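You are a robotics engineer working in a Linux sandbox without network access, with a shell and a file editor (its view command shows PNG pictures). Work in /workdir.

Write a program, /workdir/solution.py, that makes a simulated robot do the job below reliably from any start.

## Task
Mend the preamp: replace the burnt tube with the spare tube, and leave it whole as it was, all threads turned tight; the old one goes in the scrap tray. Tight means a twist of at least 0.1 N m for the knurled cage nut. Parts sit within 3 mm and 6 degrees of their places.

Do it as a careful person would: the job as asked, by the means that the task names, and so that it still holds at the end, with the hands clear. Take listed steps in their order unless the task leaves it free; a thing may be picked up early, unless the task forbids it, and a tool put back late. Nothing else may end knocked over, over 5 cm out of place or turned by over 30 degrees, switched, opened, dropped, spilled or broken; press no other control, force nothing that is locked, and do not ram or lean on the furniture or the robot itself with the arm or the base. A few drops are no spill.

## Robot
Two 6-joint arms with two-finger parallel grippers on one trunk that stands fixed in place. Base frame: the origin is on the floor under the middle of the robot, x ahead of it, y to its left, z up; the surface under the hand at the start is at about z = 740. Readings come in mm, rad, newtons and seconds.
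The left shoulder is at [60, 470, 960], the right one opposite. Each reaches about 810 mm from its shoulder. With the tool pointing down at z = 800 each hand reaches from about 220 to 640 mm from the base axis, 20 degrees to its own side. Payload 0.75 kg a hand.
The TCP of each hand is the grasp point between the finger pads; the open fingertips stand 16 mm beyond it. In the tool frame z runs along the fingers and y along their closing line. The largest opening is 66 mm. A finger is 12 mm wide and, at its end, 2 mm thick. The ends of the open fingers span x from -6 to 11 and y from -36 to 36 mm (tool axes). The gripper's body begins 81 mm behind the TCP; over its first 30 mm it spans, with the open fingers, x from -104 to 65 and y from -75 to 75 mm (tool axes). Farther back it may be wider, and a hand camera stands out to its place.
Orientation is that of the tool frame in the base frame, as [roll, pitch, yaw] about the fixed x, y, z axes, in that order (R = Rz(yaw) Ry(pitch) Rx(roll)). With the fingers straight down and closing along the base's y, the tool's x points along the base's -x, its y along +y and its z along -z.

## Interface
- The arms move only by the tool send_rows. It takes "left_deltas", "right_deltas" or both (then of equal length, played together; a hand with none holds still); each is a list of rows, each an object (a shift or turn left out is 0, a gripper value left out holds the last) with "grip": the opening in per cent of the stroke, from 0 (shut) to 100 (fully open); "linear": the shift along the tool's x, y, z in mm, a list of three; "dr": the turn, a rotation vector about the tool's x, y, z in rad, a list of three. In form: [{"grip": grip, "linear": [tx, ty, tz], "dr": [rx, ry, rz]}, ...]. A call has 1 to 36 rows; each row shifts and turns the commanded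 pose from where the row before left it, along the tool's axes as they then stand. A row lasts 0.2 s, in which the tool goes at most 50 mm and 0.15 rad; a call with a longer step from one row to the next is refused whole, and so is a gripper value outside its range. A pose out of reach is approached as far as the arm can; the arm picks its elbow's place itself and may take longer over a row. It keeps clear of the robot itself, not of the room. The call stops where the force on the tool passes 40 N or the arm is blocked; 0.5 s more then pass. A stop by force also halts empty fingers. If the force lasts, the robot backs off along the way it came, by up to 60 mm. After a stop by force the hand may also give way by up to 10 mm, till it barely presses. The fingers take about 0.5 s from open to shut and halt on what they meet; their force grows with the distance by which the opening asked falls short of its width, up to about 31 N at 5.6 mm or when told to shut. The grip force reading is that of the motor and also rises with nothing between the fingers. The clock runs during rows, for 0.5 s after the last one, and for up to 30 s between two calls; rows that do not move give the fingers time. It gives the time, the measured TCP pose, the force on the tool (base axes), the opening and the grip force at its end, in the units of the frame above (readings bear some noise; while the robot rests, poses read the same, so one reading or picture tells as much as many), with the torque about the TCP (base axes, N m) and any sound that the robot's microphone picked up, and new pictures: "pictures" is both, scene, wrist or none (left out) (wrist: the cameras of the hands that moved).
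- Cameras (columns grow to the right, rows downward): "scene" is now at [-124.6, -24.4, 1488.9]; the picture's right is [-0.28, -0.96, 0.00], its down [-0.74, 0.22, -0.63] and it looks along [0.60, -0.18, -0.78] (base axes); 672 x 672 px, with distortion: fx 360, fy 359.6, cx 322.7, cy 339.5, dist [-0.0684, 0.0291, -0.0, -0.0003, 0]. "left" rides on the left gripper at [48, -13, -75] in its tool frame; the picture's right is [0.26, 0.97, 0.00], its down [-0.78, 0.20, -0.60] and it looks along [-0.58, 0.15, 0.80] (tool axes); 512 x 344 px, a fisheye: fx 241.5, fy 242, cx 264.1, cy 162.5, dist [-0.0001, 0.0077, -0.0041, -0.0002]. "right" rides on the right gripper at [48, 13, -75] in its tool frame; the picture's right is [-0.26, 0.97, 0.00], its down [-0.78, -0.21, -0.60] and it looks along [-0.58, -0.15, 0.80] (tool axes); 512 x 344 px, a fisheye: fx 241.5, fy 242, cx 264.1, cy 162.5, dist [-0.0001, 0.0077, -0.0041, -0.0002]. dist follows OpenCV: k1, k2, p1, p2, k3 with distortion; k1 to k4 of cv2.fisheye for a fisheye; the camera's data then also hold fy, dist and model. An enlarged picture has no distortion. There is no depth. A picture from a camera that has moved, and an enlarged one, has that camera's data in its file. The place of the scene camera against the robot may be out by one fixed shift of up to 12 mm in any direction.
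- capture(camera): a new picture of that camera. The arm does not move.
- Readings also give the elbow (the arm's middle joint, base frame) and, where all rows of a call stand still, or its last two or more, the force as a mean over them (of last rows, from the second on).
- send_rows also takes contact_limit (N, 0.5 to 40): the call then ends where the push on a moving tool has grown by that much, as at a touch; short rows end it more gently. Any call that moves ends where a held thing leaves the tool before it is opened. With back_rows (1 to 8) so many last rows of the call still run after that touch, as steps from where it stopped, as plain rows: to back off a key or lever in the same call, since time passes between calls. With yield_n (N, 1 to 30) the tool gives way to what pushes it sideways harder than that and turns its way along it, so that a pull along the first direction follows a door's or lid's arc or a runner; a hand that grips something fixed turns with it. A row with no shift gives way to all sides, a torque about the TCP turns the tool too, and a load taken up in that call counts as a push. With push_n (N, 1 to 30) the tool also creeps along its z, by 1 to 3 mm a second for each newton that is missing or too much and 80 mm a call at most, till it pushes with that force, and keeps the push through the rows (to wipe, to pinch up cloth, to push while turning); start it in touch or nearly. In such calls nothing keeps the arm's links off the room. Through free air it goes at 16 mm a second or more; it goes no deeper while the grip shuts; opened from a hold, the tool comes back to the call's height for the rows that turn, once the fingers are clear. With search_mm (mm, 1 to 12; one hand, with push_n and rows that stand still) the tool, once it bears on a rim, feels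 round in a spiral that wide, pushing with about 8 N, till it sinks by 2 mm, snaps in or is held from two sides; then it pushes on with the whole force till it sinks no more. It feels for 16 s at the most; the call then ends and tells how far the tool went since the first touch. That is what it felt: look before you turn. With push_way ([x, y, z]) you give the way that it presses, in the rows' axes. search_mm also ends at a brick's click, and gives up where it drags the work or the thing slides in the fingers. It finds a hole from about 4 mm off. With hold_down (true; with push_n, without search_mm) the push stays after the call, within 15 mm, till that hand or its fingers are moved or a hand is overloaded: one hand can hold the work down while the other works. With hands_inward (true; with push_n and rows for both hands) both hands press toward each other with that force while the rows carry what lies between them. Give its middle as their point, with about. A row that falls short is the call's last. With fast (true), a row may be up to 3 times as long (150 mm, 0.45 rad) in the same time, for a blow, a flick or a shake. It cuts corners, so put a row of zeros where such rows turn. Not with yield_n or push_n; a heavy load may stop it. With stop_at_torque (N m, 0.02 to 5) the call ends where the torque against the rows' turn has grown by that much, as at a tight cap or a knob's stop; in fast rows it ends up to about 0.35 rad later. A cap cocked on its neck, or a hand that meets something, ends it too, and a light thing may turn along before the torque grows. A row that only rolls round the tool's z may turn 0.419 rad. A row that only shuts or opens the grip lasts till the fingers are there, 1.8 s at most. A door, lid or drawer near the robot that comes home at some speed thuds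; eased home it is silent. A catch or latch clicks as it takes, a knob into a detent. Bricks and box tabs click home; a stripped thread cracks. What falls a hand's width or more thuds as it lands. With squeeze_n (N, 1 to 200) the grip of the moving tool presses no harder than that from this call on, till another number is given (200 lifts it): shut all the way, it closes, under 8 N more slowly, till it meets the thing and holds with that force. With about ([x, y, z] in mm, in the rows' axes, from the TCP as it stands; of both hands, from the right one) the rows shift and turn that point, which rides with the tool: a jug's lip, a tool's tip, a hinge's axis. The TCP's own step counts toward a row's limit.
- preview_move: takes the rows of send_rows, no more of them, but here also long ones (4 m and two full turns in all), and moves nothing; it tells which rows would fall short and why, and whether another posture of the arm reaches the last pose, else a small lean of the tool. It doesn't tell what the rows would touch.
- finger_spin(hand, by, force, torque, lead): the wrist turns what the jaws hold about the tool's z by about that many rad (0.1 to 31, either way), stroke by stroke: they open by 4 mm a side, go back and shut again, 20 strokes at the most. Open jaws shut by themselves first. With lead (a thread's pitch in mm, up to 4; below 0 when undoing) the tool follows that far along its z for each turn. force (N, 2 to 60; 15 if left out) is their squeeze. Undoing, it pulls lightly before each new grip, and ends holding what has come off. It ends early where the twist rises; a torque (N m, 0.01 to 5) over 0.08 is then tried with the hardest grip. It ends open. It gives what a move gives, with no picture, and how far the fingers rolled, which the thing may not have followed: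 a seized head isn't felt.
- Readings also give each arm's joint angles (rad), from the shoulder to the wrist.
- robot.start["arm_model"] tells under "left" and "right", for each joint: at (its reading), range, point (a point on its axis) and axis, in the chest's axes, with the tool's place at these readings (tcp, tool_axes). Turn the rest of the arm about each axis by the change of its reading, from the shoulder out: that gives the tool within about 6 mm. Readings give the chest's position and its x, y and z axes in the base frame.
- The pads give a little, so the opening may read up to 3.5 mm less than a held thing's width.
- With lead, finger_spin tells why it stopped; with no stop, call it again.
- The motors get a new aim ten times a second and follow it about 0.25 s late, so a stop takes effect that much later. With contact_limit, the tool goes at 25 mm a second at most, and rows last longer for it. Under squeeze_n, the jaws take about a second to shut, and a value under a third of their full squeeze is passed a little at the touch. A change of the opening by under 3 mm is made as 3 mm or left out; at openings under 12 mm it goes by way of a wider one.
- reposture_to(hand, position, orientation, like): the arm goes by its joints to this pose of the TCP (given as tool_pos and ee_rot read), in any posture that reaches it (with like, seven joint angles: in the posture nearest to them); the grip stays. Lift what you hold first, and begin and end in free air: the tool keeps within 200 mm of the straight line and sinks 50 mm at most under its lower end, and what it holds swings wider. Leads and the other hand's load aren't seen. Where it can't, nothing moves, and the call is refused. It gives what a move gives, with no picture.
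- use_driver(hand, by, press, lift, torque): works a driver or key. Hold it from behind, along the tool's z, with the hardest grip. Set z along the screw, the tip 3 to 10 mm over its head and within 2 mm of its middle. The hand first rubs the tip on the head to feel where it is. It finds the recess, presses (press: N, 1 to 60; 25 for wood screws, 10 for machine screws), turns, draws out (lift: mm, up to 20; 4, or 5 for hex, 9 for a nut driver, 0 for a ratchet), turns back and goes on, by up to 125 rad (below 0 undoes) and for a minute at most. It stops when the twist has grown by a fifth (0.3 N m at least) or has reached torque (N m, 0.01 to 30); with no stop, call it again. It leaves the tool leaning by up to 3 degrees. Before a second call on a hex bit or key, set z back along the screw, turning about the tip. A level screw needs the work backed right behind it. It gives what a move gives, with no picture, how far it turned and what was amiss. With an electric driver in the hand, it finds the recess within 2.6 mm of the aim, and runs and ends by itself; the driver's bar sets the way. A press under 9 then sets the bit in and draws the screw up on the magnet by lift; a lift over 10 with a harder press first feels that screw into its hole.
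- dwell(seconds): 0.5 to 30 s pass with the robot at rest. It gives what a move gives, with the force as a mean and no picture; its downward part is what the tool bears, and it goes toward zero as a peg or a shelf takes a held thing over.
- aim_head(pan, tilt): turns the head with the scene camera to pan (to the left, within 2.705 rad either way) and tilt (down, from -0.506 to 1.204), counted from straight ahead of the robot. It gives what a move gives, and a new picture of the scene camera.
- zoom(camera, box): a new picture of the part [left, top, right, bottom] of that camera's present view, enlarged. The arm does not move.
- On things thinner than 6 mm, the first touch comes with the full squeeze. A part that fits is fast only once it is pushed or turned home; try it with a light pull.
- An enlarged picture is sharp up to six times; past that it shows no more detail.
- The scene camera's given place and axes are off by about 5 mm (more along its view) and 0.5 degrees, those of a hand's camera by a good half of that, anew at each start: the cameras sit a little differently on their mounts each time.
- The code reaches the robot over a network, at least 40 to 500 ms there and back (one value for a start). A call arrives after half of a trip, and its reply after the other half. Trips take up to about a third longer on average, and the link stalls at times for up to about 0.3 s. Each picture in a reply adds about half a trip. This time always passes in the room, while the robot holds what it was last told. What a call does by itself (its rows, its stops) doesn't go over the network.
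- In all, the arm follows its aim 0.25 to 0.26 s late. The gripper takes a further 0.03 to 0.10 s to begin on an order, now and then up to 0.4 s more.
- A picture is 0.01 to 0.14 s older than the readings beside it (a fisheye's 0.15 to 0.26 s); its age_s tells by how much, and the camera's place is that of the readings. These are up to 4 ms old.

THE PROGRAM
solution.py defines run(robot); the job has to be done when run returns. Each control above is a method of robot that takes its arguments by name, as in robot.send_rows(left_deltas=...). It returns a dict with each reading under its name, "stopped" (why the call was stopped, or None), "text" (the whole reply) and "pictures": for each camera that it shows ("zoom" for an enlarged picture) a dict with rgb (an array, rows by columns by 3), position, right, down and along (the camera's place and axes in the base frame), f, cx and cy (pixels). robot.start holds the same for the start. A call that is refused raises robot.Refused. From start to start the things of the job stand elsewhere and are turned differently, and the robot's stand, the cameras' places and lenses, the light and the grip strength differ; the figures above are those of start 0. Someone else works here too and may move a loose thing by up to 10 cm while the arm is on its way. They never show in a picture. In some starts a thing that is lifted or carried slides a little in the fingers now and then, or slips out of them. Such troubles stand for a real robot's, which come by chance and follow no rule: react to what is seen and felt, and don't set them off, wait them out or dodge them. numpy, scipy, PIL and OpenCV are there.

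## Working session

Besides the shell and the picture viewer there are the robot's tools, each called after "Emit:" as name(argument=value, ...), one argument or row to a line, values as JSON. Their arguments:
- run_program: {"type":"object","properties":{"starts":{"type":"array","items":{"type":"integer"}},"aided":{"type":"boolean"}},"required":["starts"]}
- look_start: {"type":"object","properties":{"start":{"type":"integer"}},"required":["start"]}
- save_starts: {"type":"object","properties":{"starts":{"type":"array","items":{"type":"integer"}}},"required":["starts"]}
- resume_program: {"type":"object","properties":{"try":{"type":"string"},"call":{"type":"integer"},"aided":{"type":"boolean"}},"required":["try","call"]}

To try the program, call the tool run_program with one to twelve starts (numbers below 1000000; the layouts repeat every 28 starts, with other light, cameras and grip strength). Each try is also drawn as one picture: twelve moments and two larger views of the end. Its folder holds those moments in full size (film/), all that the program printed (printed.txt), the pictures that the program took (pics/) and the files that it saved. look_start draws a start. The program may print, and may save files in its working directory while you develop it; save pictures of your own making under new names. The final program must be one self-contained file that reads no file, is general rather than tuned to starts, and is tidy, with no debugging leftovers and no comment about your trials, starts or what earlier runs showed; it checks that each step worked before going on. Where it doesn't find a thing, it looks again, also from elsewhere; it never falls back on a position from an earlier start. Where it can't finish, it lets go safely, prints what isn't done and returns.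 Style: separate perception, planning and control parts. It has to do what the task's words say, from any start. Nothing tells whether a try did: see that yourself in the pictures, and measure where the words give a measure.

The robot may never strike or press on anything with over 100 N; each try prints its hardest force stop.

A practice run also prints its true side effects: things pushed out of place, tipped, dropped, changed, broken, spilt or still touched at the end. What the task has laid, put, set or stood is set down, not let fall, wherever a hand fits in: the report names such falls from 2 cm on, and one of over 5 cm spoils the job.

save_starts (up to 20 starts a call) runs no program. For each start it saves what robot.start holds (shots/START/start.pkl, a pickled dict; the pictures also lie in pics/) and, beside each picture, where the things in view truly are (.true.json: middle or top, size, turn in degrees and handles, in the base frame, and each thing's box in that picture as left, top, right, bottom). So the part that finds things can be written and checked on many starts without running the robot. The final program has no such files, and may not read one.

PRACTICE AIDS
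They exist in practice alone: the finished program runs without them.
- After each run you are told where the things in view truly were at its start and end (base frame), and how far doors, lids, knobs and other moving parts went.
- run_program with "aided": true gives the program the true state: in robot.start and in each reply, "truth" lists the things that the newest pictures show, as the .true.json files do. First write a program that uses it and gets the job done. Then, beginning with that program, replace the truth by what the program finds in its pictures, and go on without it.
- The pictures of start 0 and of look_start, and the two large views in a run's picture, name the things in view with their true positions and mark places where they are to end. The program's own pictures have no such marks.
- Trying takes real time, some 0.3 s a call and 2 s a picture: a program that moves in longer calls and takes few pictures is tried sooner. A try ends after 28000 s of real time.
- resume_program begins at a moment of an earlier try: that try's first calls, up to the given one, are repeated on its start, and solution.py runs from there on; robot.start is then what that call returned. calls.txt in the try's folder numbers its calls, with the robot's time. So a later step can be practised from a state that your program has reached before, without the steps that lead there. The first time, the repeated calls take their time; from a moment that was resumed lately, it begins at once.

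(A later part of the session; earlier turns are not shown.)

```bash
cd /workdir; cat src/e_bench.py; cat c.sh l.sh devrun.py
```

```text
# ======================================================================
# Perception: what is known of the bench, and the looks that keep it true
# ======================================================================

LIKELY = 0.82


class Bench:
    def __init__(self, link, hands):
        self.link, self.hands = link, hands
        self.preamp = Preamp("preamp")
        self.tubes = [Tube("tube", pose((0, y, TUBE_FOOT)), self.preamp) for y in SOCKET_YS]
        self.bar = Bar("clamp bar", pose(Z * BAR_FOOT), self.preamp)
        self.cage = Cage("cage", pose(Z * CAGE_FOOT), self.preamp)
        self.nuts = [Nut(name, pose((0, y, NUT_FOOT)), self.preamp)
                     for name, y in (("right nut", -POST_Y), ("left nut", POST_Y))]
        self.spare, self.tray, self.stand = Tube("spare tube"), Tray("scrap tray"), Stand("tube stand")
        self.leaflet, self.trunk = Leaflet("leaflet"), Trunk("trunk", np.eye(4))
        self.movable = [self.tray, self.stand, self.cage, self.bar, *self.nuts, *self.tubes, self.spare]
        self.scene_fix, self.wide, self.free = np.eye(4), None, FreeTable()

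    def things(self, *without):
        """All things whose place is known."""
        return [thing for thing in (self.preamp, self.leaflet, self.trunk, *self.movable)
                if thing.known and thing not in without]

    def obstacles(self, *without):
        return [thing for thing in self.things(*without) if thing.bearer not in self.hands]

    def bodies(self, *without):
        return [thing.body for thing in self.things(*without)]

    def assembly(self):
        return [self.preamp, *(thing for thing in self.movable if thing.bearer is self.preamp and not thing.askew)]

    def arms(self):
        return [body for hand in self.hands for body in hand.outline()]

    def covers(self, *without):
        """What may hide a thing on the table from the scene camera."""
        tall = [thing for thing in self.things(*without) if thing.corners[:, 2].max() > TABLE + 45]
        return [(thing.bulk, thing.frame) for thing in tall] + self.arms()

    def scene_view(self, points=None):
        box = None if points is None else self.wide.box_round(points, 10, 112)
        if box is None:
            view = self.wide = View(self.link.call("capture", camera="scene")["pictures"]["scene"])
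        else:
            view = View(self.link.call("zoom", camera="scene", box=box)["pictures"]["zoom"])
        view.frame = self.scene_fix @ view.frame
        return view

    def find_preamp(self):
        """Finds the preamp with the scene camera; its known size also tells that camera's height and tilt."""
        preamp, before, closed = self.preamp, self.preamp.place, self.cage.bearer is self.preamp
        arms = self.arms()
        shades = Shades(self.scene_view(), arms)
        for score, spot in shades.matches(preamp.closed_marks if closed else preamp.marks, BENCH, angles(60), cell=4):
            if score < 0.7:
                break
            preamp.lay(spot)
            view, parts = self.scene_view(preamp.corners), self.assembly()
            bodies, others = [part.body for part in parts], arms + [part.body for part in self.movable if part.askew]
            start = search_picture(view, bodies, others, preamp.middle, 30, (-0.03, 0, 0.03), stride=3)
            fit = fit_edges(view, bodies, others, preamp.middle, (15, 15, 8, 0.009, 0.009, 0.06), (16, 10, 6, 4, 3), start=start)
            if fit.holds(0.33, 100):
                seen = fit.motion @ preamp.frame
                preamp.lay(seen)
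                self.scene_fix = preamp.frame @ inv(seen) @ self.scene_fix
                return True
        preamp.place = before
        return False

    def find_leaflet(self):
        shades = Shades(self.scene_view(), self.covers(self.leaflet))
        behind = square(self.preamp.frame @ pose(X * 230), 170)
        yaws = yaw_of(self.preamp.frame) + np.arange(-36, 37, 4) * DEG
        self.leaflet.lay(shades.matches(self.leaflet.marks, behind, yaws, cell=4, count=1)[0][1])

    def survey(self):
        """Checks with the scene camera that what lies on the table is still there, and looks for what is not."""
        shades = Shades(self.scene_view(), self.covers())
        for thing in self.movable:
            if thing.bearer is not None or thing.fallen:
                continue
            shades.cover(self.covers(thing))
            if thing.place is not None:
                yaws = yaw_of(thing.spot) + np.array([-6, 0, 6]) * DEG
                if (shades.share_seen(thing.marks, thing.spot) < 0.85
                        or shades.matches(thing.marks, square(thing.spot, 9), yaws, count=1)[0][0] > LIKELY):
                    continue
            self.search(thing, shades, BENCH, self.scene_view)
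        shades.cover(self.covers())
        self.free.update(shades, np.vstack([thing.corners for thing in self.obstacles(self.trunk, self.leaflet)]))

    def over_seat(self, part):
        """Tells whether a lost part was last known over its seat."""
        return norm((part.last - self.preamp.frame @ part.seat)[:2, 3]) < 60

    def sighting(self, view, part, covers, slack=1.5):
        things = self.things(part)
        alike = [(other.bulk, other.frame) for other in things if part.topples and other.shade == part.shade]
        return Sighting(view, [*covers, *alike], [other.body for other in things], slack)

    def hints(self, part):
        """Points of the table where the scene camera shows something of a part's colour."""
        shades = Shades(self.scene_view(), [(other.bulk, other.frame) for other in self.things(part)] + self.arms())
        return [spot[:3, 3] for score, spot in shades.matches(part.marks, BENCH, yaws_of(part), count=2) if score > 0.72]

    def find_fallen(self, part, sightings, point, support=0.55):
        """Works out from several pictures how a fallen part lies round a point; tells whether they show it."""
        seat = self.preamp.frame @ part.seat
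        guesses = colour_guesses(part, sightings, point) if part.topples else seat_guesses(part, seat)
        frame = pose_of_fallen(part, guesses, sightings, self.obstacles(part), support)
        if frame is None:
            return False
        part.bearer, part.doubt = self.preamp, 3.0
        part.fallen = part.askew = part.on_edge = False
        part.put(right_way_up(part, frame))
        level = part.frame[2, 2] > np.cos(4 * DEG)
        if isinstance(part, Nut) and level and norm((part.place - part.seat)[:3, 3]) < 5:
            part.place = shifted(part.seat, Z * THREAD)
        elif level and part.frame[2, 3] < TABLE + 2:
            part.lay(part.frame)
        else:
            part.askew, part.on_edge = True, isinstance(part, Bar) and part.frame[2, 0] > 0.7
        return True

    def locate_askew(self, hand, part):
        """Measures with the hand's camera how a part lies askew; tells whether it may still be there."""
        self.bearings(hand)
        sighting = self.sighting(hand.close_view(part.corners, 2.5), part, [hand.fingers(2.5)])
        for spread in (1.5, 5):
            frame, (fit,) = fit_loose(part, part.frame, [sighting], np.r_[spread, spread, 1, np.full(3, part.play / 3)])
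            if fit.holds(0.55, 16) or spread < 2 and fit.holds(0.35):
                part.put(at_rest(part, frame, self.obstacles(part), sighting.view.eye))
                return True
        return fit.count < 16

    def find_in_tray(self, hand, tube):
        """Tells whether the hand's camera shows the burnt tube lying within the tray's walls."""
        shades, floor = Shades(hand.view(), [hand.fingers(3)]), TABLE + TRAY_FLOOR
        (score, spot), = shades.matches(tube.burnt_marks, square(self.tray.spot, 75), yaws_of(tube), floor, count=1)
        if score < 0.65 or (np.abs((inv(self.tray.frame) @ spot)[:2, 3]) > (56, 38)).any():
            return False
        tube.lay(spot, floor)
        tube.hand_to(self.tray)
        return True

    def scan(self, hand, thing, point):
        """Looks for a thing round a point of the table with a hand's camera."""
        covers = [(other.bulk, other.frame) for other in self.things(thing) if other.middle[2] > TABLE + 40]
        return self.search(thing, Shades(hand.view(), [*covers, hand.fingers(3)]), square(pose(point), 220), hand.close_view)

    def search(self, thing, shades, area, close_view):
        """Lays the thing where the picture shows its marks and a close view best bears out its edges."""
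        before, others = thing.place, self.things(thing)
        last, best = thing.last if before is None else before, (0.0, None)
        tall = [(other.bulk, other.frame) for other in others if other.middle[2] > TABLE + 40]

        def taken(spot):
            return any(type(other) is type(thing) and norm(other.middle[:2] - spot[:2, 3]) < 18 for other in others)

        for score, spot in shades.matches(thing.marks, area, yaws_of(thing), count=4):
            if score < LIKELY - 0.1 or taken(spot) or best[0] > 0.45:
                continue
            thing.lay(spot)
            view = close_view(thing.corners)
            close = Shades(view, tall, shades.table)
            spot = close.matches(thing.marks, square(spot, 14), yaws_of(thing, 6 * DEG), cell=2, count=1)[0][1]
            spots = [spot, *(spot @ reversal for reversal in thing.reversals)]
            support, score = lay_by_picture(thing, spots, close, [other.body for other in others])
            borne_out = support > np.interp(score, (0.55, 0.62, 0.78), (1, 0.65, 0.4))
            if borne_out and support * score > best[0] and not taken(thing.spot):
                best = support * score, thing.spot
        if best[1] is None:
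            thing.place = before
            return False
        reversed_ = thing.period == np.pi and last is not None and last[:3, 0] @ best[1][:3, 0] < 0
        thing.lay(best[1] @ flat(0 * Z, np.pi * reversed_))
        thing.doubt = 5.0
        return True

    def bearings(self, hand, view=None):
        """Lets the hand find itself against the preamp; tells whether it did."""
        parts = self.assembly()
        pivot = carry(self.preamp.frame, Z * 90)
        others = self.bodies(*parts)
        motion = hand.register(view or hand.view(), [part.body for part in parts], others, pivot, (self.preamp.doubt, 10))
        if motion is not None:
            self.preamp.lay(motion @ self.preamp.frame)
            self.preamp.doubt = 0.2
        return motion is not None

    def locate(self, hand, thing):
        """Measures with the hand's camera where a thing on the table lies; tells whether it is there.

        Less proof is asked of a thing that was denied here and has been found again since.
        """
        view, before, others = hand.close_view(thing.corners), thing.place, self.bodies(thing)
        shades = Shades(view, [hand.fingers(3)])
        if thing.doubt > 2:
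            yaws = yaw_of(thing.spot) + (np.arange(-16, 17, 4) * DEG if thing.period else np.zeros(1))
            marked = shades.matches(thing.marks, square(thing.spot, 24), yaws, cell=2, count=1)
            lay_by_picture(thing, (thing.spot, marked[0][1]), shades, [*others, hand.fingers(2.5)])
            thing.doubt = 8.0
        support = np.interp(shades.score(thing.marks, thing.spot), (0.5, 0.75), (0.6 if thing.doubt > 2 else 0.45, 0.25))
        motion = hand.register(view, [thing.body], others, thing.middle, [thing.doubt], 16, 0, support - 0.12 * thing.denials)
        thing.denials = min(thing.denials + 1, 3) if motion is None else 0
        if motion is None:
            thing.place = before
            return False
        thing.lay(motion @ thing.spot)
        thing.doubt = 1.0
        return True

    def measure_hold(self, hand):
        """Measures how the held thing sits in the fingers, also after a long slide; tells whether the picture showed it."""
        thing, axes = hand.held, np.kron(np.eye(2), hand.frame[:3, :3])
        view = hand.view() if isinstance(thing, (Bar, Cage)) else hand.close_view(thing.corners)
        others, pivot = [*self.bodies(thing), hand.fingers(1.5)], carry(hand.frame, PAD)

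        def fitted(slide, x=0.0, z=0.0, pitch=0.0):
            spread = np.array([slide, 0.4, slide, 0.02, 0.03 * slide, 0.015])
            start = twist_pose(axes @ (x, 0, z, 0, pitch, 0), pivot)
            return fit_edges(view, [thing.body], others, pivot, axes @ np.diag(spread ** 2) @ axes.T, (14, 10, 6, 4, 3), start=start)

        fit = fitted(thing.doubt)
        if not fit.holds(0.62, 16):
            starts = itertools.product((-7, 0, 7), (0, 6), (-0.2, 0, 0.2))
            slid = max((fitted(7, *start) for start in starts), key=lambda fit: fit.merit)
            fit = slid if slid.merit > 1.25 * fit.merit and slid.holds(0.55, 16) else fit
        if fit.holds(0.45, 16):
            thing.put(fit.motion @ thing.frame)
            thing.doubt = 0.7
        return fit.holds(0.45, 16)

    def measure_seat(self, hand, part):
        """How far (mm, rad) a part that has been let go is from its place on the preamp; None where it does not show."""
        view, rest = hand.view(), [thing for thing in self.assembly() if thing is not part]
        others = [*self.bodies(*self.assembly()), hand.fingers(2.5)]
        pivot = carry(self.preamp.frame, Z * 90)
        motion = hand.register(view, [thing.body for thing in rest], [*others, (part.bulk, part.frame)], pivot, [self.preamp.doubt])
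        if motion is not None:
            self.preamp.lay(motion @ self.preamp.frame)
        others += [thing.body for thing in rest]
        fit = fit_edges(view, [part.body], others, part.middle, (1.5, 1.5, 4, 0.03, 0.03, 0.02), (14, 10, 6, 4, 3))
        return fit.twist if fit.holds(0.45, 16) else None

    def burnt_tube(self):
        """The tube whose dome has gone milky, or None where the picture leaves a doubt."""
        view = self.scene_view(np.vstack([tube.corners for tube in self.tubes]))
        mottles = [mottle(view, tube) for tube in self.tubes]
        least, second = np.sort(mottles)[:2]
        return self.tubes[int(np.argmin(mottles))] if least < 0.6 * second else None
#!/bin/bash
# c.sh RUN [drop-regex] [width]
grep -vE "CHECKPOINT|${2:-zzzz}" runs/$1*/log.txt | sed 's/; the commanded pose is now the measured one//; s/ (the readings are from after the stop)//; s/  */ /g' | cut -c1-${3:-170}
#!/bin/bash
# l.sh RUN from to [pattern to drop]
f=$(ls runs/$1*/log.txt 2>/dev/null || ls runs/$1*/printed.txt)
awk -v a=$2 -v b=$3 '{ if (match($0,/#[0-9]+/)) n=substr($0,RSTART+1,RLENGTH-1)+0; if (n>=a && n<=b) print }' $f | grep -vE "CHECKPOINT|${4:-zzzz}" | sed 's/; the commanded pose is now the measured one//; s/ (the readings are from after the stop)//; s/  */ /g' | cut -c1-${W:-200}
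import dev
from dev import *
import time, traceback
class Logged:
    def __init__(s,r):
        s._r=r; s.start=r.start; s.Refused=r.Refused; s.n=0; s.truth={}; s.t=r.start.get('time',0); s.note(r.start)
    def note(s,r):
        seen={}
        for t in r.get('truth',[]):
            if 'centre' in t: seen.setdefault(t['name'],[]).append(t)
        s.truth.update(seen); s.fresh=set(seen) if 'truth' in r else getattr(s,'fresh',set())
    def __getattr__(s,name):
        def f(**kw):
            t0=time.time(); r=getattr(s._r,name)(**kw); s.n+=1
            open('timing.txt','a').write(f"{s.n} {name} {time.time()-t0:.2f} {r.get('time',0)} {t0:.2f}\n")
            s.note(r)
            if 'time' in r: s.t=r['time']
            extra=[l for l in r['text'].split('\n') if not l.startswith(('left_','right_','chest','head','time','left joints','right joints')) and 'times;' not in l and 'stops so far' not in l and l!='taken' and l!=r['stopped']]
            if extra or r['stopped']: print(f'   #{s.n} {name}:',r['stopped'],extra)
            return r
        return f
ROBOT=[None]; WIDE=[]
def fmt(tw): return f"{tw[:3].round(1)} {np.degrees(tw[3:]).round(1)}"
NAMES={'cage':'tube cage','preamp':'tube preamp','right nut':'knurled cage nut','left nut':'knurled cage nut','tube':'burnt tube','leaflet':'preamp leaflet'}
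OFF=[np.zeros(3)]
def versus(thing):
    """estimate minus truth (less the world offset)"""
    r=ROBOT[0]; name=NAMES.get(thing.name,thing.name); ts=r.truth.get(name)
    if not ts or thing.place is None or name not in r.fresh: return ''
    m=thing.middle-OFF[0]; t=min(ts,key=lambda t:norm(m-t['centre']))
    tilt=np.degrees(np.arccos(np.clip(thing.frame[2,2],-1,1)))
    yaw=np.degrees(yaw_of(thing.spot if isinstance(thing,Tube) and tilt>60 else thing.frame))
    return f"[{thing.name}: est-true {(m-t['centre']).round(1)} tilt {tilt:.1f}/{t['tilt']} yaw {yaw:.1f}/{t['yaw']} true {t['centre']}]"
def strip(v):
    v=copy.copy(v); v.tones=None; return v
def instrument():
    fe=dev.fit_edges
    def fit(view,bodies,others,pivot,spread,*a,**k):
        f=fe(view,bodies,others,pivot,spread,*a,**k); n=ROBOT[0].n; who=sys._getframe(1).f_code.co_name
        if who=='fit_loose' and sys._getframe(3).f_code.co_name!='locate_askew': return f
        if who=='fitted' and sys._getframe(1).f_locals['slide']==7:
            WIDE.append(f)
            if len(WIDE)==18: b=max(WIDE,key=lambda f:f.merit); print(f'      wide n={b.count} s={b.support:.2f} {fmt(b.twist)}'); WIDE.clear()
            return f
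        print(f'   fit#{n} {who} n={f.count} s={f.support:.2f} {fmt(f.twist)}')
        try:
            im=overlay(view,[(s,f.motion@fr) for s,fr in bodies],others,scale=1.5 if view.fisheye else 1)
            cv2.imwrite(f'fit{n:03}.jpg',label(im,f'{n} {who} {f.support:.2f}')[:,:,::-1])
            v=copy.copy(view); v.tones=None; pickle.dump((v,bodies,others,pivot,spread),open(f'fit{n:03}.pkl','wb'))
        except Exception as e: print('overlay',e)
        return f
    dev.fit_edges=fit
    def wrapm(cls,name,show):
        if not hasattr(cls,name): return
        g=getattr(cls,name)
        def h(*a,**k):
            r=g(*a,**k); t=show(r,*a,**k)
            if t is not None: print(f'  #{ROBOT[0].n} t{ROBOT[0].t:.0f} {name} {t}')
            return r
        setattr(cls,name,h)
    def pre(r,b):
        t=ROBOT[0].truth.get('burnt tube')
        if r and t and not OFF[0].any(): OFF[0]=np.r_[b.preamp.frame[:2,3]-t[0]['centre'][:2],0]
        return f"{r} {b.preamp.frame[:3,3] if r else ''} yaw {np.degrees(yaw_of(b.preamp.frame)) if r else 0:.2f} offset {OFF[0]} fix {fmt(twist_between(b.wide.frame,b.scene_fix@b.wide.frame))}"
    wrapm(Bench,'find_preamp',pre)
    wrapm(Bench,'find_leaflet',lambda r,b: versus(b.leaflet))
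    wrapm(Bench,'search',lambda r,b,t,*a,**k: f'{t.name} {r} {versus(t)}')
    wrapm(Bench,'find_fallen',lambda r,b,t,*a: f'{t.name} {r} askew {t.askew} edge {t.on_edge} {carry(inv(b.preamp.frame),t.middle).round() if t.known else ""} {versus(t)}')
    wrapm(Bench,'find_in_tray',lambda r,b,h,t: f'{r} {carry(inv(b.tray.frame),t.middle).round() if t.known else ""} {versus(t)}')
    def sm(r,sh,marks,area,yaws,level=TABLE,**k):
        if level!=TABLE:
            pickle.dump((strip(sh.view),r),open(f'tray{ROBOT[0].n:03}.pkl','wb')); return f'{r[0][0]:.2f}'
    wrapm(Shades,'matches',sm)
    wrapm(Bench,'locate_askew',lambda r,b,h,t: f'{r} {versus(t)}')
    wrapm(dev,'fit_loose',lambda r,p,f,S,sp: None if sys._getframe(2).f_code.co_name!='locate_askew' else f'{r[1][0].support:.2f}/{r[1][0].count} {fmt(r[1][0].twist)}')
    pf=dev.pose_of_fallen
    def pof(part,g,S,*a):
        f=pf(part,g,S,*a); n=ROBOT[0].n
        try:
            print(f'  #{n} pose_of_fallen',None if f is None else [f'{x.support:.2f}/{x.count}' for x in dev.fit_loose(part,f,S,np.r_[3,3,3,.1,.1,.1])[1]])
            pickle.dump((copy.copy(part).__class__,g,[(strip(x.view),x.others) for x in S],f),open(f'fallen{n:03}.pkl','wb'))
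        except Exception as e: print('pof',e)
        return f
    dev.pose_of_fallen=pof
    wrapm(Bench,'locate',lambda r,b,h,t,*a,**k: f'{r} {versus(t)}')
    wrapm(Bench,'measure_hold',lambda r,b,h,*a,**k: f'{r} open {h.opening} {versus(h.held)}')
    wrapm(Bench,'measure_seat',lambda r,b,h,p: f'{None if r is None else fmt(r)} {versus(p)}')
    wrapm(Arm,'settle',lambda r,*a,**k: fmt(r))
    wrapm(Arm,'press',lambda r,h,f,*a,**k: f'{f} -> {r:.1f} open {h.opening} F {h.force}')
    wrapm(Arm,'feel_in',lambda r,h: f'open {h.opening} pos {h.position}')
    wrapm(Arm,'roll',lambda r,h,a,*b,**k: f'{a:.2f} -> {h.wrist:.2f} open {h.opening} T {h.torque@h.frame[:3,2]:.2f} pos {h.position}')
    wrapm(Arm,'glide',lambda r,h,*g,**k: f'{r} miss {fmt(h.miss(h.within_reach(g[-1])))} F {h.force}')
    wrapm(Worker,'go',lambda r,w,h,g,*a,**k: f'{h.side} {g[:3,3].round()} miss {fmt(h.miss(h.within_reach(g)))} q {h.joints}')
    def sp(c,th):
        if c is None: return 'NONE'
        def d(f):
            t=f@c.grasp; q=c.hand.model.postures(t[None])[0]
            return f"{t[:3,3].round()} lean {np.degrees(np.arccos(min(1,-t[2,2]))):.0f} az {np.degrees(np.arctan2(-t[1,2],-t[0,2])):.0f} cam{'up' if t[2,0]>0 else 'dn'} e{q[2]:.1f} r{q[3]:.1f}"
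        return f"{th.name} {c.hand.side[0]} {c.cost:.1f}: {d(th.frame@c.turn)} -> {d(c.goal)}"
    wrapm(dev,'plan_carry',lambda r,h,th,*a,**k: sp(r,th))
    wrapm(Arm,'wind',lambda r,h,a: f'{h.wrist:.2f} T {r:.3f} open {h.opening} sq {h.squeeze} pos {h.position}')
    wrapm(Worker,'press_home',lambda r,w,h,p: f'{r} {fmt(twist_between(w.bench.preamp.frame@p,h.held.frame))}')
    wrapm(Worker,'swing_in',lambda r,w,h,p: f'{r} {h.position}')
    wrapm(Worker,'clasp',lambda r,w,h,t: f'open {h.opening} sq {h.squeeze} {versus(t)}')
    wrapm(dev,'mottle',lambda r,*a: f'{r:.2f}')
    def stepwrap(name):
        g=getattr(Job,name)
        def h(w,*a):
            print('=====',name,*[x.name for x in a]); checkpoint(w,f'{ROBOT[0].n:03}') if name!='find_fallen' else None
            return g(w,*a)
        setattr(Job,name,h)
    for name in ('orient','find_fallen','remove','scrap','fit','fasten','recover','leave'): stepwrap(name)
def checkpoint(w,tag):
    link=w.link; r=link.robot; rep=link.reply; link.robot=None; link.reply=None
    pickle.dump((r.n,w,OFF[0]),open(f'ck_{tag}.pkl','wb')); link.robot=r; link.reply=rep
    print('CHECKPOINT',tag,'call',r.n,'t',r.t)
def begin(robot,path=None):
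    robot=ROBOT[0]=Logged(robot); instrument()
    if isinstance(path,(list,tuple)):
        now=np.array([np.array(robot.start[s+'_joint angles'],float)[JOINTS] for s in ('left','right')])
        path=min(path,key=lambda p:norm(np.array([h.joints for h in pickle.load(open('/workdir/runs/'+p,'rb'))[1].hands])-now)); print('RESUMED',path)
    if path is None: return robot,getattr(dev,'Job',Worker)(robot)
    robot.n,w,OFF[0]=pickle.load(open('/workdir/runs/'+path,'rb')); w.link.robot=robot; w.link.reply=robot.start; w.link.moving=True
    w.__class__=getattr(dev,'Job',Worker)
    return robot,w
def go(robot,ck=None,body=None):
    out=sys.stdout; sys.stdout=open('log.txt','w',buffering=1)
    try:
        robot,w=begin(robot,ck)
        if body: body(robot,w)
        else: w.work(); w.leave()
    except BaseException:
        traceback.print_exc(file=sys.stdout); print('CRASH',traceback.format_exc()[-600:],file=out)
    sys.stdout.close(); sys.stdout=out
    print(*[l[24:90] for l in open('log.txt').read().split('\n') if l.startswith('Setback')][:6],sep='\n')
    print('LEFT',len(w.steps_left()))
def tshow(*names):
    for n in names:
        for t in ROBOT[0].truth.get(n,[]): print('   truth',n,t['centre'],t['yaw'],t['tilt'],t['foot_top_z'],'' if n in ROBOT[0].fresh else 'OLD')
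```

```bash
cd /workdir; W=190 ./l.sh 046_start97 500 720 "fit#|settle|wind|go |search" | head -150
```

```text
 #502 t755 clasp open 18.4 sq 22.6 [left nut: est-true [-0.1 -0.3 -0.5] tilt 0.0/0 yaw -0.1/-158.0 true [456.0, 198.0, 883.0]]
 #503 t759 roll -5.59 -> -2.78 open 18.4 T -0.05 pos [459.12 197.92 893.11]
 #505 t763 roll 5.59 -> 2.79 open 29.2 T -0.01 pos [459.25 197.32 894.6 ]
 #510 t768 clasp open 18.7 sq 23.2 [left nut: est-true [ 0. -0.4 -0.3] tilt 0.0/0 yaw -0.0/-119.0 true [456.0, 198.0, 882.0]]
 #511 t770 roll -2.13 -> 0.69 open 18.4 T 0.06 pos [459.36 197.76 892.08]
 #524 t786 roll 1.20 -> -0.31 open 28.4 T 0.02 pos [459.44 197.23 892.63]
 #527 t789 clasp open 18.7 sq 22.7 [left nut: est-true [-0.3 -0. 0. ] tilt 0.0/0 yaw -0.1/-7.0 true [456.0, 198.0, 881.0]]
 #533 t796 glide True miss [-0.8 0.3 -0.7] [-0.2 -0.1 -0.3] F [-0.3 0.9 -7.3]
 #535 t798 measure_seat [ 0.4 0.4 -0.4] [ 0.2 -0.1 0. ] [left nut: est-true [-0.7 -0.2 0. ] tilt 0.0/0 yaw -0.0/-9.0 true [456.0, 198.0, 881.0]]
===== fasten right nut
 #536 t798 plan_carry right nut l 0.5: [323. 76. 756.] lean 0 az -180 camdn e1.5 r-0.1 -> [500. 313. 756.] lean 0 az -180 camdn e1.6 r-0.1
 #540 t804 locate True [right nut: est-true [-0.3 -1.1 0. ] tilt 0.0/0 yaw -59.3/-165.0 true [320.0, 78.0, 746.0]]
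 #541 t805 glide True miss [-0.3 -1.1 0. ] [-0.1 -0.1 -0. ] F [ 1.1 -2.6 4.9]
 #543 t806 locate True [right nut: est-true [-0.3 -1.2 0. ] tilt 0.0/0 yaw -59.3/-165.0 true [320.0, 78.0, 746.0]]
 #544 t808 glide True miss [-1.4 1. 0.4] [ 0.2 0.1 -0.4] F [-4.1 9.3 4.5]
 #546 t810 clasp open 18.4 sq 23.1 [right nut: est-true [-0.3 -0.2 0. ] tilt 0.0/0 yaw -59.3/-166.0 true [320.0, 77.0, 746.0]]
 #547 t812 glide True miss [-0.4 -0.1 -1.8] [-0.1 0.1 -0.2] F [-0.9 2. -8.6]
 wide n=49 s=0.15 [-5.2 8.4 -0.7] [17.7 10.4 0. ]
 #549 t814 measure_hold False open 0.0 [right nut: est-true [-15.3 -16.7 43.7] tilt 0.2/90 yaw -59.1/122.0 true [335.0, 94.0, 750.0]]
 #550 send_rows: stopped in row 1 (left hand): the held thing left the tool []
Setback while trying to screw the right nut tight: the right nut has slipped out of the fingers.
===== recover
 #556 t824 find_preamp True [459.96 110.19 740. ] yaw 0.15 offset [ 3.43 -0.22 0. ] fix [-4.8 -0.5 5.7] [ 0. -0.4 0. ]
===== find_fallen right nut
 #565 pose_of_fallen ['0.77/42', '0.74/50', '0.59/36']
 #565 t835 find_fallen right nut True askew True edge False [-124. -12. 10.] [right nut: est-true [-2. 3.6 -0.3] tilt 90.0/90 yaw -154.7/122.0 true [335.0, 94.0, 750.0]]
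 #566 pose_of_fallen ['0.65/38', '0.59/43', '0.69/50']
 #566 t835 find_fallen right nut True askew True edge False [-122. -15. 10.] [right nut: est-true [ 0.1 0.7 -0.3] tilt 90.0/90 yaw -56.6/122.0 true [335.0, 94.0, 750.0]]
===== remove right nut
 #568 t835 plan_carry right nut l 7.8: [333. 91. 759.] lean 45 az -147 camdn e1.5 r-0.9 -> [385. 322. 753.] lean 45 az 60 camup e1.9 r0.7
 #573 t853 fit_loose 0.78/68 [ 0.3 -1.1 1.2] [-1.4 2.2 -1. ]
 #573 t853 locate_askew True [right nut: est-true [ 1.4 0.6 -0.3] tilt 90.0/90 yaw -57.6/122.0 true [335.0, 94.0, 750.0]]
 #574 t855 glide True miss [1.7 0.8 0.5] [ 0.2 -0.3 0. ] F [-5. 10. 5.6]
 #577 t856 fit_loose 0.67/67 [-1.8 -1.2 1.2] [-1.5 2.3 0.6]
 #577 t856 locate_askew True [right nut: est-true [ 0.9 0.7 -0.3] tilt 90.0/90 yaw -57.1/122.0 true [335.0, 94.0, 750.0]]
 #578 t858 glide True miss [-0.3 1.4 0.3] [0.1 0.1 0.1] F [-6.5 14.6 9.5]
 #580 t860 clasp open 19.1 sq 23.2 [right nut: est-true [ 1.9 -0.3 -0.3] tilt 90.0/90 yaw -57.1/123.0 true [334.0, 95.0, 750.0]]
 #581 t862 glide True miss [ 0.7 -0.7 0.2] [-0.1 -0. -0. ] F [ 5.4 -14. -9.3]
 wide n=55 s=0.45 [-0.3 -0.1 0.5] [-0.2 0.4 0.3]
 #583 t863 measure_hold True open 19.1 [right nut: est-true [ 1. -0.3 0.4] tilt 89.9/90 yaw -40.7/123.0 true [334.0, 96.0, 794.0]]
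 #586 t872 measure_hold True open 19.1 [right nut: est-true [-1.8 -0. -1.5] tilt 0.6/179 yaw 59.8/113.0 true [382.0, 312.0, 793.0]]
 #587 t874 glide True miss [ 0.5 -0.4 0.5] [-0.2 0.3 0. ] F [-9.1 0.5 5.9]
 #588 t876 glide True miss [-0.5 -0.2 -2.1] [-0.1 0.1 0.1] F [-13.1 2.2 13.6]
 #590 t878 glide True miss [-0.4 -0.1 -1.3] [-0. 0. -0.] F [11.6 -0.4 -8.2]
===== fasten right nut
 #592 t880 plan_carry right nut l 0.5: [381. 314. 756.] lean 0 az -180 camdn e2.1 r-0.1 -> [320. 75. 756.] lean 0 az -180 camdn e1.5 r-0.1
 #596 t885 locate True 
 #597 t887 glide True miss [0.4 0.5 0.9] [ 0.3 -0.2 0.1] F [ 2.7 -0.9 5.3]
 #599 t888 locate True 
 #600 t890 glide True miss [ 2.6 -0. 0.1] [-0.1 -0.6 0.1] F [-5.2 2.6 7.2]
 #602 t892 clasp open 18.7 sq 22.6 [right nut: est-true [-0.8 0.4 0. ] tilt 0.0/180 yaw 59.8/113.0 true [379.0, 314.0, 746.0]]
 #603 t894 glide True miss [-0. 0.9 -1.3] [ 0.1 -0. 0.1] F [-2.3 1.4 -8.4]
 #605 t895 measure_hold True open 18.7 [right nut: est-true [-0.2 -0.3 -1.4] tilt 0.3/180 yaw -18.9/113.0 true [379.0, 314.0, 793.0]]
 #608 t903 measure_hold True open 18.4 [right nut: est-true [-0.4 -0.6 -0.3] tilt 12.2/168 yaw 112.0/-108.0 true [455.0, 23.0, 925.0]]
 #610 t905 glide True miss [ 0.3 -1.5 6.2] [-0.6 -0.5 0.1] F [-17.7 19.3 -2.1]
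 #612 t906 measure_hold True open 18.4 [right nut: est-true [-1. 0.1 -0.2] tilt 9.0/171 yaw 112.1/-108.0 true [457.0, 24.0, 889.0]]
 #621 t915 glide True miss [ 1.2 -0.6 0.2] [ 0. -0.2 -0. ] F [-16.4 19. -2.9]
 #622 t916 press [-0. -0. -5.] -> 2.0 open 18.4 F [ 7.8 -10.2 13.1]
 #623 t921 roll -5.60 -> -2.79 open 18.4 T -0.05 pos [456.78 24.21 892.84]
 #624 t923 press [0. 0. 3.] -> 14.5 open 18.4 F [-1.6 1.3 -7.4]
 #625 t926 roll 5.59 -> 2.79 open 18.4 T 0.01 pos [460.97 21.65 909.67]
 #626 t927 glide True miss [-2.5 0.4 -2.7] [0.2 0.3 0.2] F [ 19.2 -22.4 0.8]
 wide n=50 s=0.67 [ 0.3 -0.5 1.3] [2.2 1.1 0.1]
 #628 t928 measure_hold True open 18.4 [right nut: est-true [-0.4 -0.7 -0. ] tilt 9.5/171 yaw 111.9/-105.0 true [459.0, 23.0, 898.0]]
 #637 t937 glide True miss [-0.3 -1.2 -4.3] [-0. 0.1 -0.2] F [-13.1 16.5 2.5]
 #638 t938 press [-0. -0. -6.5] -> 7.4 open 18.4 F [ 4.1 -4.7 15.4]
 #639 t940 press [0. 0. 3.] -> 3.9 open 18.4 F [ 2.1 -2.5 -7.7]
 #640 t941 press [0. 0. 3.] -> 0.7 open 18.4 F [ 12.8 -15.2 -4.6]
 #641 t942 press [0. 0. 4.5] -> 10.3 open 18.4 F [ 11.6 -14.9 -2.3]
 #642 t943 roll -0.00 -> 2.80 open 18.4 T -0.04 pos [460.02 20.77 910.35]
 #643 t944 glide True miss [ 1.1 -1.2 6.1] [-0.4 -0.5 0.1] F [-3. 2.4 1.9]
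 #645 t945 measure_hold True open 18.4 [right nut: est-true [-0.7 -0.5 -0.1] tilt 7.4/175 yaw 112.2/-104.0 true [455.0, 24.0, 888.0]]
 #654 t954 glide True miss [ 0.7 -0.4 3.1] [-0.1 -0.1 0.3] F [-17.3 21.6 -2.7]
 #655 t955 press [-0. -0. -8.] -> 0.3 open 18.4 F [-3.5 5.7 19.1]
 #656 t964 roll -5.60 -> -2.79 open 18.4 T -0.04 pos [456.58 23.59 892.3 ]
 #657 t965 press [0. 0. 3.] -> 3.6 open 18.4 F [-0.4 -0.4 -9.9]
 #658 t966 press [0. 0. 3.] -> 12.2 open 18.4 F [ 0.7 -0.9 -6.6]
 #659 t970 roll 5.58 -> 2.79 open 18.4 T 0.01 pos [460.07 20.92 912.86]
 #660 t971 glide True miss [-0.3 0.5 -1.8] [ 0.2 0. -0.1] F [ 20.7 -25.3 1.2]
 #662 t972 measure_hold True open 18.4 [right nut: est-true [-0.8 -0.2 -1. ] tilt 7.9/173 yaw 112.4/-104.0 true [457.0, 22.0, 898.0]]
 #667 t977 glide True miss [-0.9 1.4 -4.2] [0.4 0.5 0. ] F [-18.4 18.9 -0.9]
 #668 t978 press [-0. -0. -8.] -> 4.7 open 18.4 F [-8.4 11.9 13.1]
 #669 t980 press [0. 0. 3.] -> 10.9 open 18.4 F [-1.6 2.2 -7.9]
 #670 t981 press [0. 0. 3.] -> 10.4 open 18.4 F [ 1.5 -0.6 -6.8]
 #671 t982 roll 0.01 -> 2.79 open 18.4 T -0.00 pos [466.78 16.83 916.17]
 wide n=53 s=0.54 [-2.6 4. 7.5] [-6. -3.8 0.1]
 #674 t991 measure_hold False open 18.4 [right nut: est-true [ 1.6 -3.2 -7. ] tilt 0.1/163 yaw -60.2/83.0 true [314.0, 79.0, 796.0]]
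 #675 t993 glide True miss [0.3 0.5 0.1] [-0. 0.1 0.2] F [ 1.4 -4.3 4.8]
 #676 t995 glide True miss [ 1.5 -1.5 -1.4] [-0.3 -0. -0. ] F [-2.3 2.1 11.1]
 #678 t997 glide True miss [-0.7 0.2 -0.3] [0.1 0.2 0.2] F [-2.5 1.6 -7.5]
Setback while trying to screw the right nut tight: the thread of the right nut does not take.
===== recover
 #683 t1005 find_preamp True [459.94 110.28 740. ] yaw 0.19 offset [ 3.43 -0.22 0. ] fix [-5.3 -0. 5.4] [ 0. -0.4 0. ]
===== fasten right nut
 #684 t1005 plan_carry right nut l 0.5: [319. 77. 756.] lean 0 az -180 camdn e1.6 r-0.1 -> [500. 313. 756.] lean 0 az -180 camdn e1.6 r-0.1
 #688 t1013 locate True [right nut: est-true [-0.1 -0.8 0. ] tilt 0.0/180 yaw -59.9/84.0 true [315.0, 79.0, 746.0]]
 #689 t1014 glide True miss [-0.1 -1.1 0.4] [-0. 0.2 0.2] F [ 2.1 -3.5 4.9]
 #691 t1016 locate True [right nut: est-true [-0.4 -0.8 0. ] tilt 0.0/180 yaw -59.9/84.0 true [315.0, 79.0, 746.0]]
 #692 t1018 glide True miss [ 0.4 -0. 0.3] [-0.2 -0.1 0. ] F [-7.1 12.5 4.8]
 #693 t1019 clasp open 18.4 sq 22.9 [right nut: est-true [-0.4 -0.8 0. ] tilt 0.0/180 yaw -59.9/84.0 true [315.0, 79.0, 746.0]]
 #694 t1021 glide True miss [ 0.6 -1. -0.9] [ 0.2 -0. 0. ] F [-1.3 0.2 -8.5]
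 wide n=52 s=0.63 [ 1. -1.1 -2.3] [-0.3 -0.2 0.1]
 #696 t1022 measure_hold True open 18.4 [right nut: est-true [-0.3 -0.4 -1.3] tilt 0.6/180 yaw -59.9/84.0 true [315.0, 79.0, 793.0]]
 #699 t1031 measure_hold True open 18.4 [right nut: est-true [-0.9 -0. -0.3] tilt 10.4/169 yaw 112.3/-104.0 true [459.0, 25.0, 914.0]]
 #701 t1033 glide True miss [1.6 1.1 0.7] [-0. -0.3 -0.1] F [-17.9 22.7 -3.8]
 #703 t1034 measure_hold True open 18.4 [right nut: est-true [-1. -0.1 0.1] tilt 8.5/171 yaw 112.3/-104.0 true [455.0, 21.0, 894.0]]
 #712 t1043 glide True miss [0.2 0. 2.9] [-0.1 0.1 -0.1] F [-1.6 3.1 3.7]
 #713 t1044 press [-0. -0. -5.] -> 0.6 open 18.4 F [-11.8 14.1 9. ]
 #714 t1052 roll -5.60 -> -2.80 open 18.4 T -0.00 pos [458.09 23.25 892.29]
 #715 t1053 press [0. 0. 3.] -> 3.9 open 18.4 F [ -7.1 4.8 -12. ]
 #716 t1055 press [0. 0. 3.] -> 16.4 open 18.4 F [ 18.6 -22.5 1.3]
 #717 t1058 roll 5.61 -> 2.78 open 18.4 T 0.01 pos [464.11 18.93 916.3 ]
 #718 t1059 glide True miss [-2.3 1.4 -3.8] [ 0.3 0.2 -0. ] F [ 11.5 -13.3 -2.3]
 wide n=51 s=0.65 [ 0.2 -0.4 0.3] [3. 1.4 0.2]
 #720 t1060 measure_hold True open 18.4 [right nut: est-true [-0.9 -0.1 -0.2] tilt 8.4/174 yaw 112.3/-103.0 true [459.0, 21.0, 899.0]]
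```

```bash
cd /workdir; W=190 ./l.sh 046_start97 720 1140 "fit#|settle|wind|go |search|glide|locate|wide|plan_carry" | head -150
```

```text
 #720 t1060 measure_hold True open 18.4 [right nut: est-true [-0.9 -0.1 -0.2] tilt 8.4/174 yaw 112.3/-103.0 true [459.0, 21.0, 899.0]]
 #725 t1071 measure_hold True open 18.4 [right nut: est-true [-0.2 -0.4 -0.1] tilt 0.3/178 yaw -59.7/85.0 true [497.0, 318.0, 791.0]]
Setback while trying to screw the right nut tight: the thread of the right nut does not take.
===== recover
 #734 t1084 find_preamp True [459.89 110.25 740. ] yaw 0.16 offset [ 3.43 -0.22 0. ] fix [-5.4 -0.2 5.2] [ 0. -0.4 0. ]
===== fasten right nut
 #746 t1108 clasp open 18.4 sq 23.4 [right nut: est-true [-1.5 -0.2 0. ] tilt 0.0/180 yaw -59.8/85.0 true [499.0, 314.0, 746.0]]
 #749 t1111 measure_hold True open 18.4 [right nut: est-true [-0.7 0.1 0.4] tilt 0.5/180 yaw 86.3/84.0 true [499.0, 315.0, 792.0]]
 #752 t1116 measure_hold True open 18.4 [right nut: est-true [-0.2 -1.4 1.1] tilt 78.2/102 yaw 91.9/81.0 true [439.0, 493.0, 793.0]]
===== find_fallen right nut
 #767 pose_of_fallen ['0.63/32', '0.76/48', '0.58/47']
 #767 t1135 find_fallen right nut True askew True edge False [-22. 378. 10.] [right nut: est-true [-7.1 -2.8 -0.3] tilt 90.0/90 yaw -91.0/0.0 true [440.0, 491.0, 750.0]]
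 #768 pose_of_fallen ['0.67/53', '0.32/46', '0.82/48']
 #768 t1135 find_fallen right nut True askew True edge False [-16. 379. 10.] [right nut: est-true [-0.7 -1.4 -0.3] tilt 90.0/90 yaw 2.7/0.0 true [440.0, 491.0, 750.0]]
 #774 t1150 fit_loose 0.76/65 [3.4 3.9 0. ] [ 2.6 0.1 -1.9]
 #778 t1153 fit_loose 0.77/65 [-0.6 0.9 0.2] [0.9 0. 0.1]
 #782 t1158 clasp open 18.7 sq 23.1 [right nut: est-true [-0.3 1.1 -0.3] tilt 90.0/90 yaw -179.1/0.0 true [439.0, 491.0, 750.0]]
 #785 t1161 measure_hold True open 18.7 [right nut: est-true [-1. 0. 0.1] tilt 89.7/90 yaw -76.9/-1.0 true [440.0, 490.0, 794.0]]
 #788 t1169 measure_hold True open 18.7 [right nut: est-true [-1.2 0.3 -1.2] tilt 0.1/1 yaw 60.0/86.0 true [380.0, 315.0, 793.0]]
 #804 t1188 clasp open 18.4 sq 23.3 [right nut: est-true [-0.8 -0.3 0. ] tilt 0.0/0 yaw 60.3/87.0 true [379.0, 314.0, 746.0]]
 #807 t1191 measure_hold True open 18.4 [right nut: est-true [ 0.8 -0.1 -2.3] tilt 0.6/0 yaw -18.3/87.0 true [379.0, 314.0, 793.0]]
 #810 t1199 measure_hold True open 18.4 [right nut: est-true [-0.9 -0.6 0.5] tilt 10.4/11 yaw 111.9/-140.0 true [452.0, 21.0, 911.0]]
 #814 t1202 measure_hold True open 18.4 [right nut: est-true [-3.2 -1.5 0.9] tilt 9.9/11 yaw 111.9/-141.0 true [459.0, 22.0, 895.0]]
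 #823 t1210 press [-0. -0. -5.] -> 0.2 open 18.4 F [-5.1 7.4 12. ]
 #824 t1219 roll -5.59 -> -2.80 open 18.4 T -0.08 pos [454.7 21.33 900.57]
 #825 t1220 press [0. 0. 3.] -> 15.3 open 18.4 F [ 10.4 -13.5 -2.4]
 #826 t1224 roll 5.60 -> 2.79 open 18.4 T -0.05 pos [456.85 18.8 915.09]
 #829 t1226 measure_hold True open 18.4 [right nut: est-true [-1.4 -0.2 0.9] tilt 9.3/9 yaw 111.8/-140.0 true [455.0, 22.0, 894.0]]
 #833 t1230 press [-0. -0. -6.5] -> 0.2 open 18.4 F [-10.5 11.3 13. ]
 #834 t1239 roll -5.60 -> -2.79 open 18.4 T -0.02 pos [456.91 23.06 897.86]
 #835 t1241 press [0. 0. 3.] -> 10.5 open 18.4 F [ 5.8 -6.4 -4.8]
 #836 t1242 press [0. 0. 3.] -> 10.5 open 18.4 F [-0.7 1. -7.7]
 #837 t1245 roll 5.60 -> 2.78 open 18.4 T 0.01 pos [463.63 16.45 922.44]
 #840 t1248 measure_hold True open 18.4 [right nut: est-true [-0.7 -0.4 0.4] tilt 9.5/9 yaw 111.7/-140.0 true [457.0, 21.0, 898.0]]
 #850 t1258 press [-0. -0. -8.] -> 6.4 open 18.4 F [-9.4 12.7 13.3]
 #851 t1259 press [0. 0. 3.] -> 6.8 open 18.4 F [ 9.3 -9.1 -3.4]
 #852 t1260 press [0. 0. 3.] -> 9.5 open 18.4 F [ 10.8 -12. -3.6]
 #853 t1261 roll 0.00 -> 2.80 open 18.4 T -0.03 pos [463.21 18.59 911.89]
 #856 t1263 measure_hold True open 18.4 [right nut: est-true [-0.9 -0.4 0.3] tilt 2.2/2 yaw 112.5/-139.0 true [456.0, 23.0, 898.0]]
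 #861 t1277 measure_hold True open 18.4 [right nut: est-true [-0. -1.7 0.3] tilt 0.4/1 yaw -149.8/-41.0 true [316.0, 77.0, 794.0]]
Setback while trying to screw the right nut tight: the thread of the right nut does not take.
===== recover
 #870 t1292 find_preamp True [459.42 110.54 740. ] yaw -0.11 offset [ 3.43 -0.22 0. ] fix [-5.2 -0.2 5.2] [ 0. -0.4 0. ]
===== fasten right nut
 #880 t1306 clasp open 19.1 sq 22.5 [right nut: est-true [-0.6 -1.3 0. ] tilt 0.0/0 yaw -149.9/-42.0 true [316.0, 78.0, 746.0]]
 #883 t1309 measure_hold True open 19.1 [right nut: est-true [ 0.4 -0.9 -2. ] tilt 1.0/1 yaw -59.9/-41.0 true [316.0, 77.0, 794.0]]
 #886 t1318 measure_hold True open 19.1 [right nut: est-true [-1. -0.7 0.5] tilt 8.6/11 yaw 112.8/131.0 true [457.0, 24.0, 914.0]]
 #890 t1321 measure_hold True open 19.1 [right nut: est-true [-0.8 -1. 1.2] tilt 6.9/9 yaw 111.8/130.0 true [455.0, 25.0, 889.0]]
 #895 t1331 measure_hold True open 18.7 [right nut: est-true [-0.3 0. 1.1] tilt 0.7/3 yaw -59.5/-34.0 true [497.0, 315.0, 789.0]]
Setback while trying to screw the right nut tight: the thread of the right nut does not take.
===== recover
 #904 t1344 find_preamp True [459.43 110.53 740. ] yaw -0.11 offset [ 3.43 -0.22 0. ] fix [-5.1 -0.2 5.4] [ 0. -0.4 0. ]
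===== fasten right nut
 #914 t1356 clasp open 19.1 sq 23.1 [right nut: est-true [-0.2 0.2 0. ] tilt 0.0/0 yaw -59.9/-33.0 true [498.0, 313.0, 746.0]]
 #917 t1359 measure_hold True open 19.1 [right nut: est-true [-0.2 -0.1 -0.2] tilt 1.9/0 yaw -48.8/-33.0 true [499.0, 312.0, 794.0]]
 #920 t1369 measure_hold True open 18.7 [right nut: est-true [-1. -0.4 1. ] tilt 10.3/11 yaw 112.4/126.0 true [456.0, 24.0, 914.0]]
 #924 t1372 measure_hold True open 18.7 [right nut: est-true [-0.3 -0.3 0.8] tilt 9.0/9 yaw 111.9/125.0 true [456.0, 22.0, 891.0]]
 #929 t1383 measure_hold True open 18.7 [right nut: est-true [ 0.1 -1.1 0.5] tilt 0.2/1 yaw -59.9/-47.0 true [316.0, 76.0, 790.0]]
Setback while trying to screw the right nut tight: the thread of the right nut does not take.
===== recover
 #938 t1396 find_preamp True [459.42 110.53 740. ] yaw -0.11 offset [ 3.43 -0.22 0. ] fix [-5.2 -0.1 5.3] [ 0. -0.4 0. ]
===== fasten right nut
 #948 t1411 clasp open 18.7 sq 23.1 [right nut: est-true [-0.9 0.1 0. ] tilt 0.0/0 yaw -59.9/-47.0 true [317.0, 78.0, 746.0]]
 #951 t1414 measure_hold True open 18.7 [right nut: est-true [ 0.1 -1.2 -1.3] tilt 1.1/0 yaw -59.4/-46.0 true [317.0, 78.0, 792.0]]
 #954 t1423 measure_hold True open 18.7 [right nut: est-true [-1. -0.6 -0.8] tilt 10.7/11 yaw 112.6/126.0 true [459.0, 25.0, 916.0]]
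 #958 t1426 measure_hold True open 18.7 [right nut: est-true [-1.4 -0.5 0.2] tilt 9.9/10 yaw 111.9/125.0 true [458.0, 21.0, 897.0]]
 #968 t1436 press [-0. -0. -5.] -> 4.3 open 18.7 F [ 13.1 -15.1 17.5]
 #969 t1438 press [0. 0. 3.] -> 9.5 open 18.7 F [ 6.9 -7.8 -4.4]
 #970 t1439 press [0. 0. 3.] -> 8.7 open 18.7 F [-0.6 -0.6 -6.8]
 #971 t1440 roll 0.01 -> 2.79 open 18.7 T 0.03 pos [464.01 17.13 916.96]
 #974 t1442 measure_hold True open 18.7 [right nut: est-true [-0.5 -0.3 0.6] tilt 4.6/5 yaw 113.1/124.0 true [455.0, 23.0, 896.0]]
 #978 t1450 measure_hold True open 18.7 [right nut: est-true [-1. 0.4 0.5] tilt 1.1/1 yaw 30.0/41.0 true [468.0, 313.0, 789.0]]
Setback while trying to screw the right nut tight: the thread of the right nut does not take.
===== recover
 #987 t1462 find_preamp True [459.41 110.54 740. ] yaw -0.11 offset [ 3.43 -0.22 0. ] fix [-5.4 -0.2 5.1] [ 0. -0.4 0. ]
===== fasten right nut
 #999 t1477 clasp open 19.1 sq 23.0 [right nut: est-true [0.4 0.1 0. ] tilt 0.0/0 yaw 30.3/41.0 true [467.0, 313.0, 746.0]]
 #1002 t1480 measure_hold True open 19.1 [right nut: est-true [ 0.7 0.4 -1.2] tilt 0.8/1 yaw -48.5/41.0 true [467.0, 314.0, 793.0]]
 #1005 t1489 measure_hold True open 19.1 [right nut: est-true [-1.5 -0.8 0.8] tilt 10.9/12 yaw 112.0/-158.0 true [454.0, 24.0, 918.0]]
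 #1009 t1492 measure_hold True open 19.1 [right nut: est-true [-0.9 -0.3 0.9] tilt 8.8/9 yaw 112.1/-158.0 true [455.0, 23.0, 894.0]]
 #1019 t1502 press [-0. -0. -5.] -> 3.1 open 19.1 F [ 3.1 -4.2 16.1]
 #1020 t1509 roll -5.60 -> -2.79 open 18.4 T -0.05 pos [455.61 23.98 892.42]
 #1021 t1510 press [0. 0. 3.] -> 2.6 open 18.4 F [-22.1 24.6 -19.7]
 #1022 t1511 press [0. 0. 3.] -> 0.8 open 18.4 F [-21.3 24.5 -20.3]
 #1023 send_rows: stopped in row 3 (left hand): the force on the tool passed its limit at 40 N []
 #1023 t1512 press [0. 0. 4.5] -> -0.8 open 18.4 F [-14.3 15.1 -7.6]
 #1027 t1519 roll 5.60 -> 2.79 open 28.4 T 0.06 pos [452.83 24.35 915.68]
 #1034 t1526 clasp open 18.7 sq 22.7 [right nut: est-true [-0. -0.6 0.1] tilt 0.0/0 yaw -0.7/-101.0 true [454.0, 23.0, 886.0]]
 #1035 t1532 roll -5.59 -> -2.79 open 18.4 T -0.04 pos [456.02 23.38 894.91]
 #1038 t1538 roll 5.61 -> 2.79 open 29.5 T 0.03 pos [456.76 21.63 932.18]
 #1044 t1544 clasp open 18.4 sq 23.1 [right nut: est-true [ 0. -0.5 0.2] tilt 0.0/0 yaw -0.6/-65.0 true [454.0, 23.0, 885.0]]
 #1045 send_rows: stopped in row 15 (left hand): the torque grew by the amount asked []
 #1045 t1549 roll -5.60 -> -1.05 open 19.1 T 0.04 pos [455.94 24.09 894.05]
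 #1056 t1564 roll 5.41 -> 2.80 open 28.8 T 0.03 pos [458.47 22.06 942.2 ]
 #1066 t1575 clasp open 19.1 sq 23.0 [right nut: est-true [ 0.1 -0.6 0.3] tilt 0.0/0 yaw -0.6/-21.0 true [454.0, 23.0, 884.0]]
 #1067 t1579 roll -5.60 -> -2.79 open 18.7 T 0.02 pos [455.25 23.93 893.32]
 #1070 t1585 roll 5.59 -> 2.79 open 28.4 T -0.05 pos [456.78 22.61 925.39]
 #1084 t1599 clasp open 18.7 sq 22.9 [right nut: est-true [-0.1 -0.7 0.5] tilt 0.0/0 yaw -0.6/6.0 true [454.0, 23.0, 883.0]]
 #1085 t1605 roll -5.60 -> -2.79 open 18.7 T 0.00 pos [453.52 24.18 894.34]
 #1088 t1612 roll 5.60 -> 2.79 open 28.4 T -0.02 pos [456.14 20.92 930.3 ]
 #1098 t1622 clasp open 18.4 sq 23.3 [right nut: est-true [-0.1 -0.2 -0.4] tilt 0.0/0 yaw -1.0/43.0 true [453.0, 23.0, 883.0]]
 #1099 t1626 roll -5.60 -> -2.80 open 18.4 T -0.02 pos [455.33 23.23 898.73]
 #1102 t1633 roll 5.60 -> 2.78 open 29.2 T 0.03 pos [456.97 20.31 934.04]
 #1112 t1643 clasp open 18.4 sq 22.9 [right nut: est-true [ 0. -0.4 -0.3] tilt 0.0/0 yaw -0.9/79.0 true [453.0, 23.0, 882.0]]
 #1113 t1645 roll -2.26 -> 0.55 open 18.7 T -0.03 pos [454.5 24.02 893.38]
 #1127 t1662 roll 1.20 -> -0.45 open 29.2 T 0.00 pos [455.04 22.78 922.13]
 #1132 t1667 clasp open 18.7 sq 23.7 [right nut: est-true [ 0.2 -0.5 0. ] tilt 0.0/0 yaw -0.7/-177.0 true [453.0, 23.0, 881.0]]
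 #1137 t1672 measure_seat [-0.4 0.2 -0.5] [-0.1 -0.1 0. ] [right nut: est-true [ 0.2 -0.6 0. ] tilt 0.0/0 yaw -0.8/178.0 true [453.0, 23.0, 881.0]]
===== leave
```

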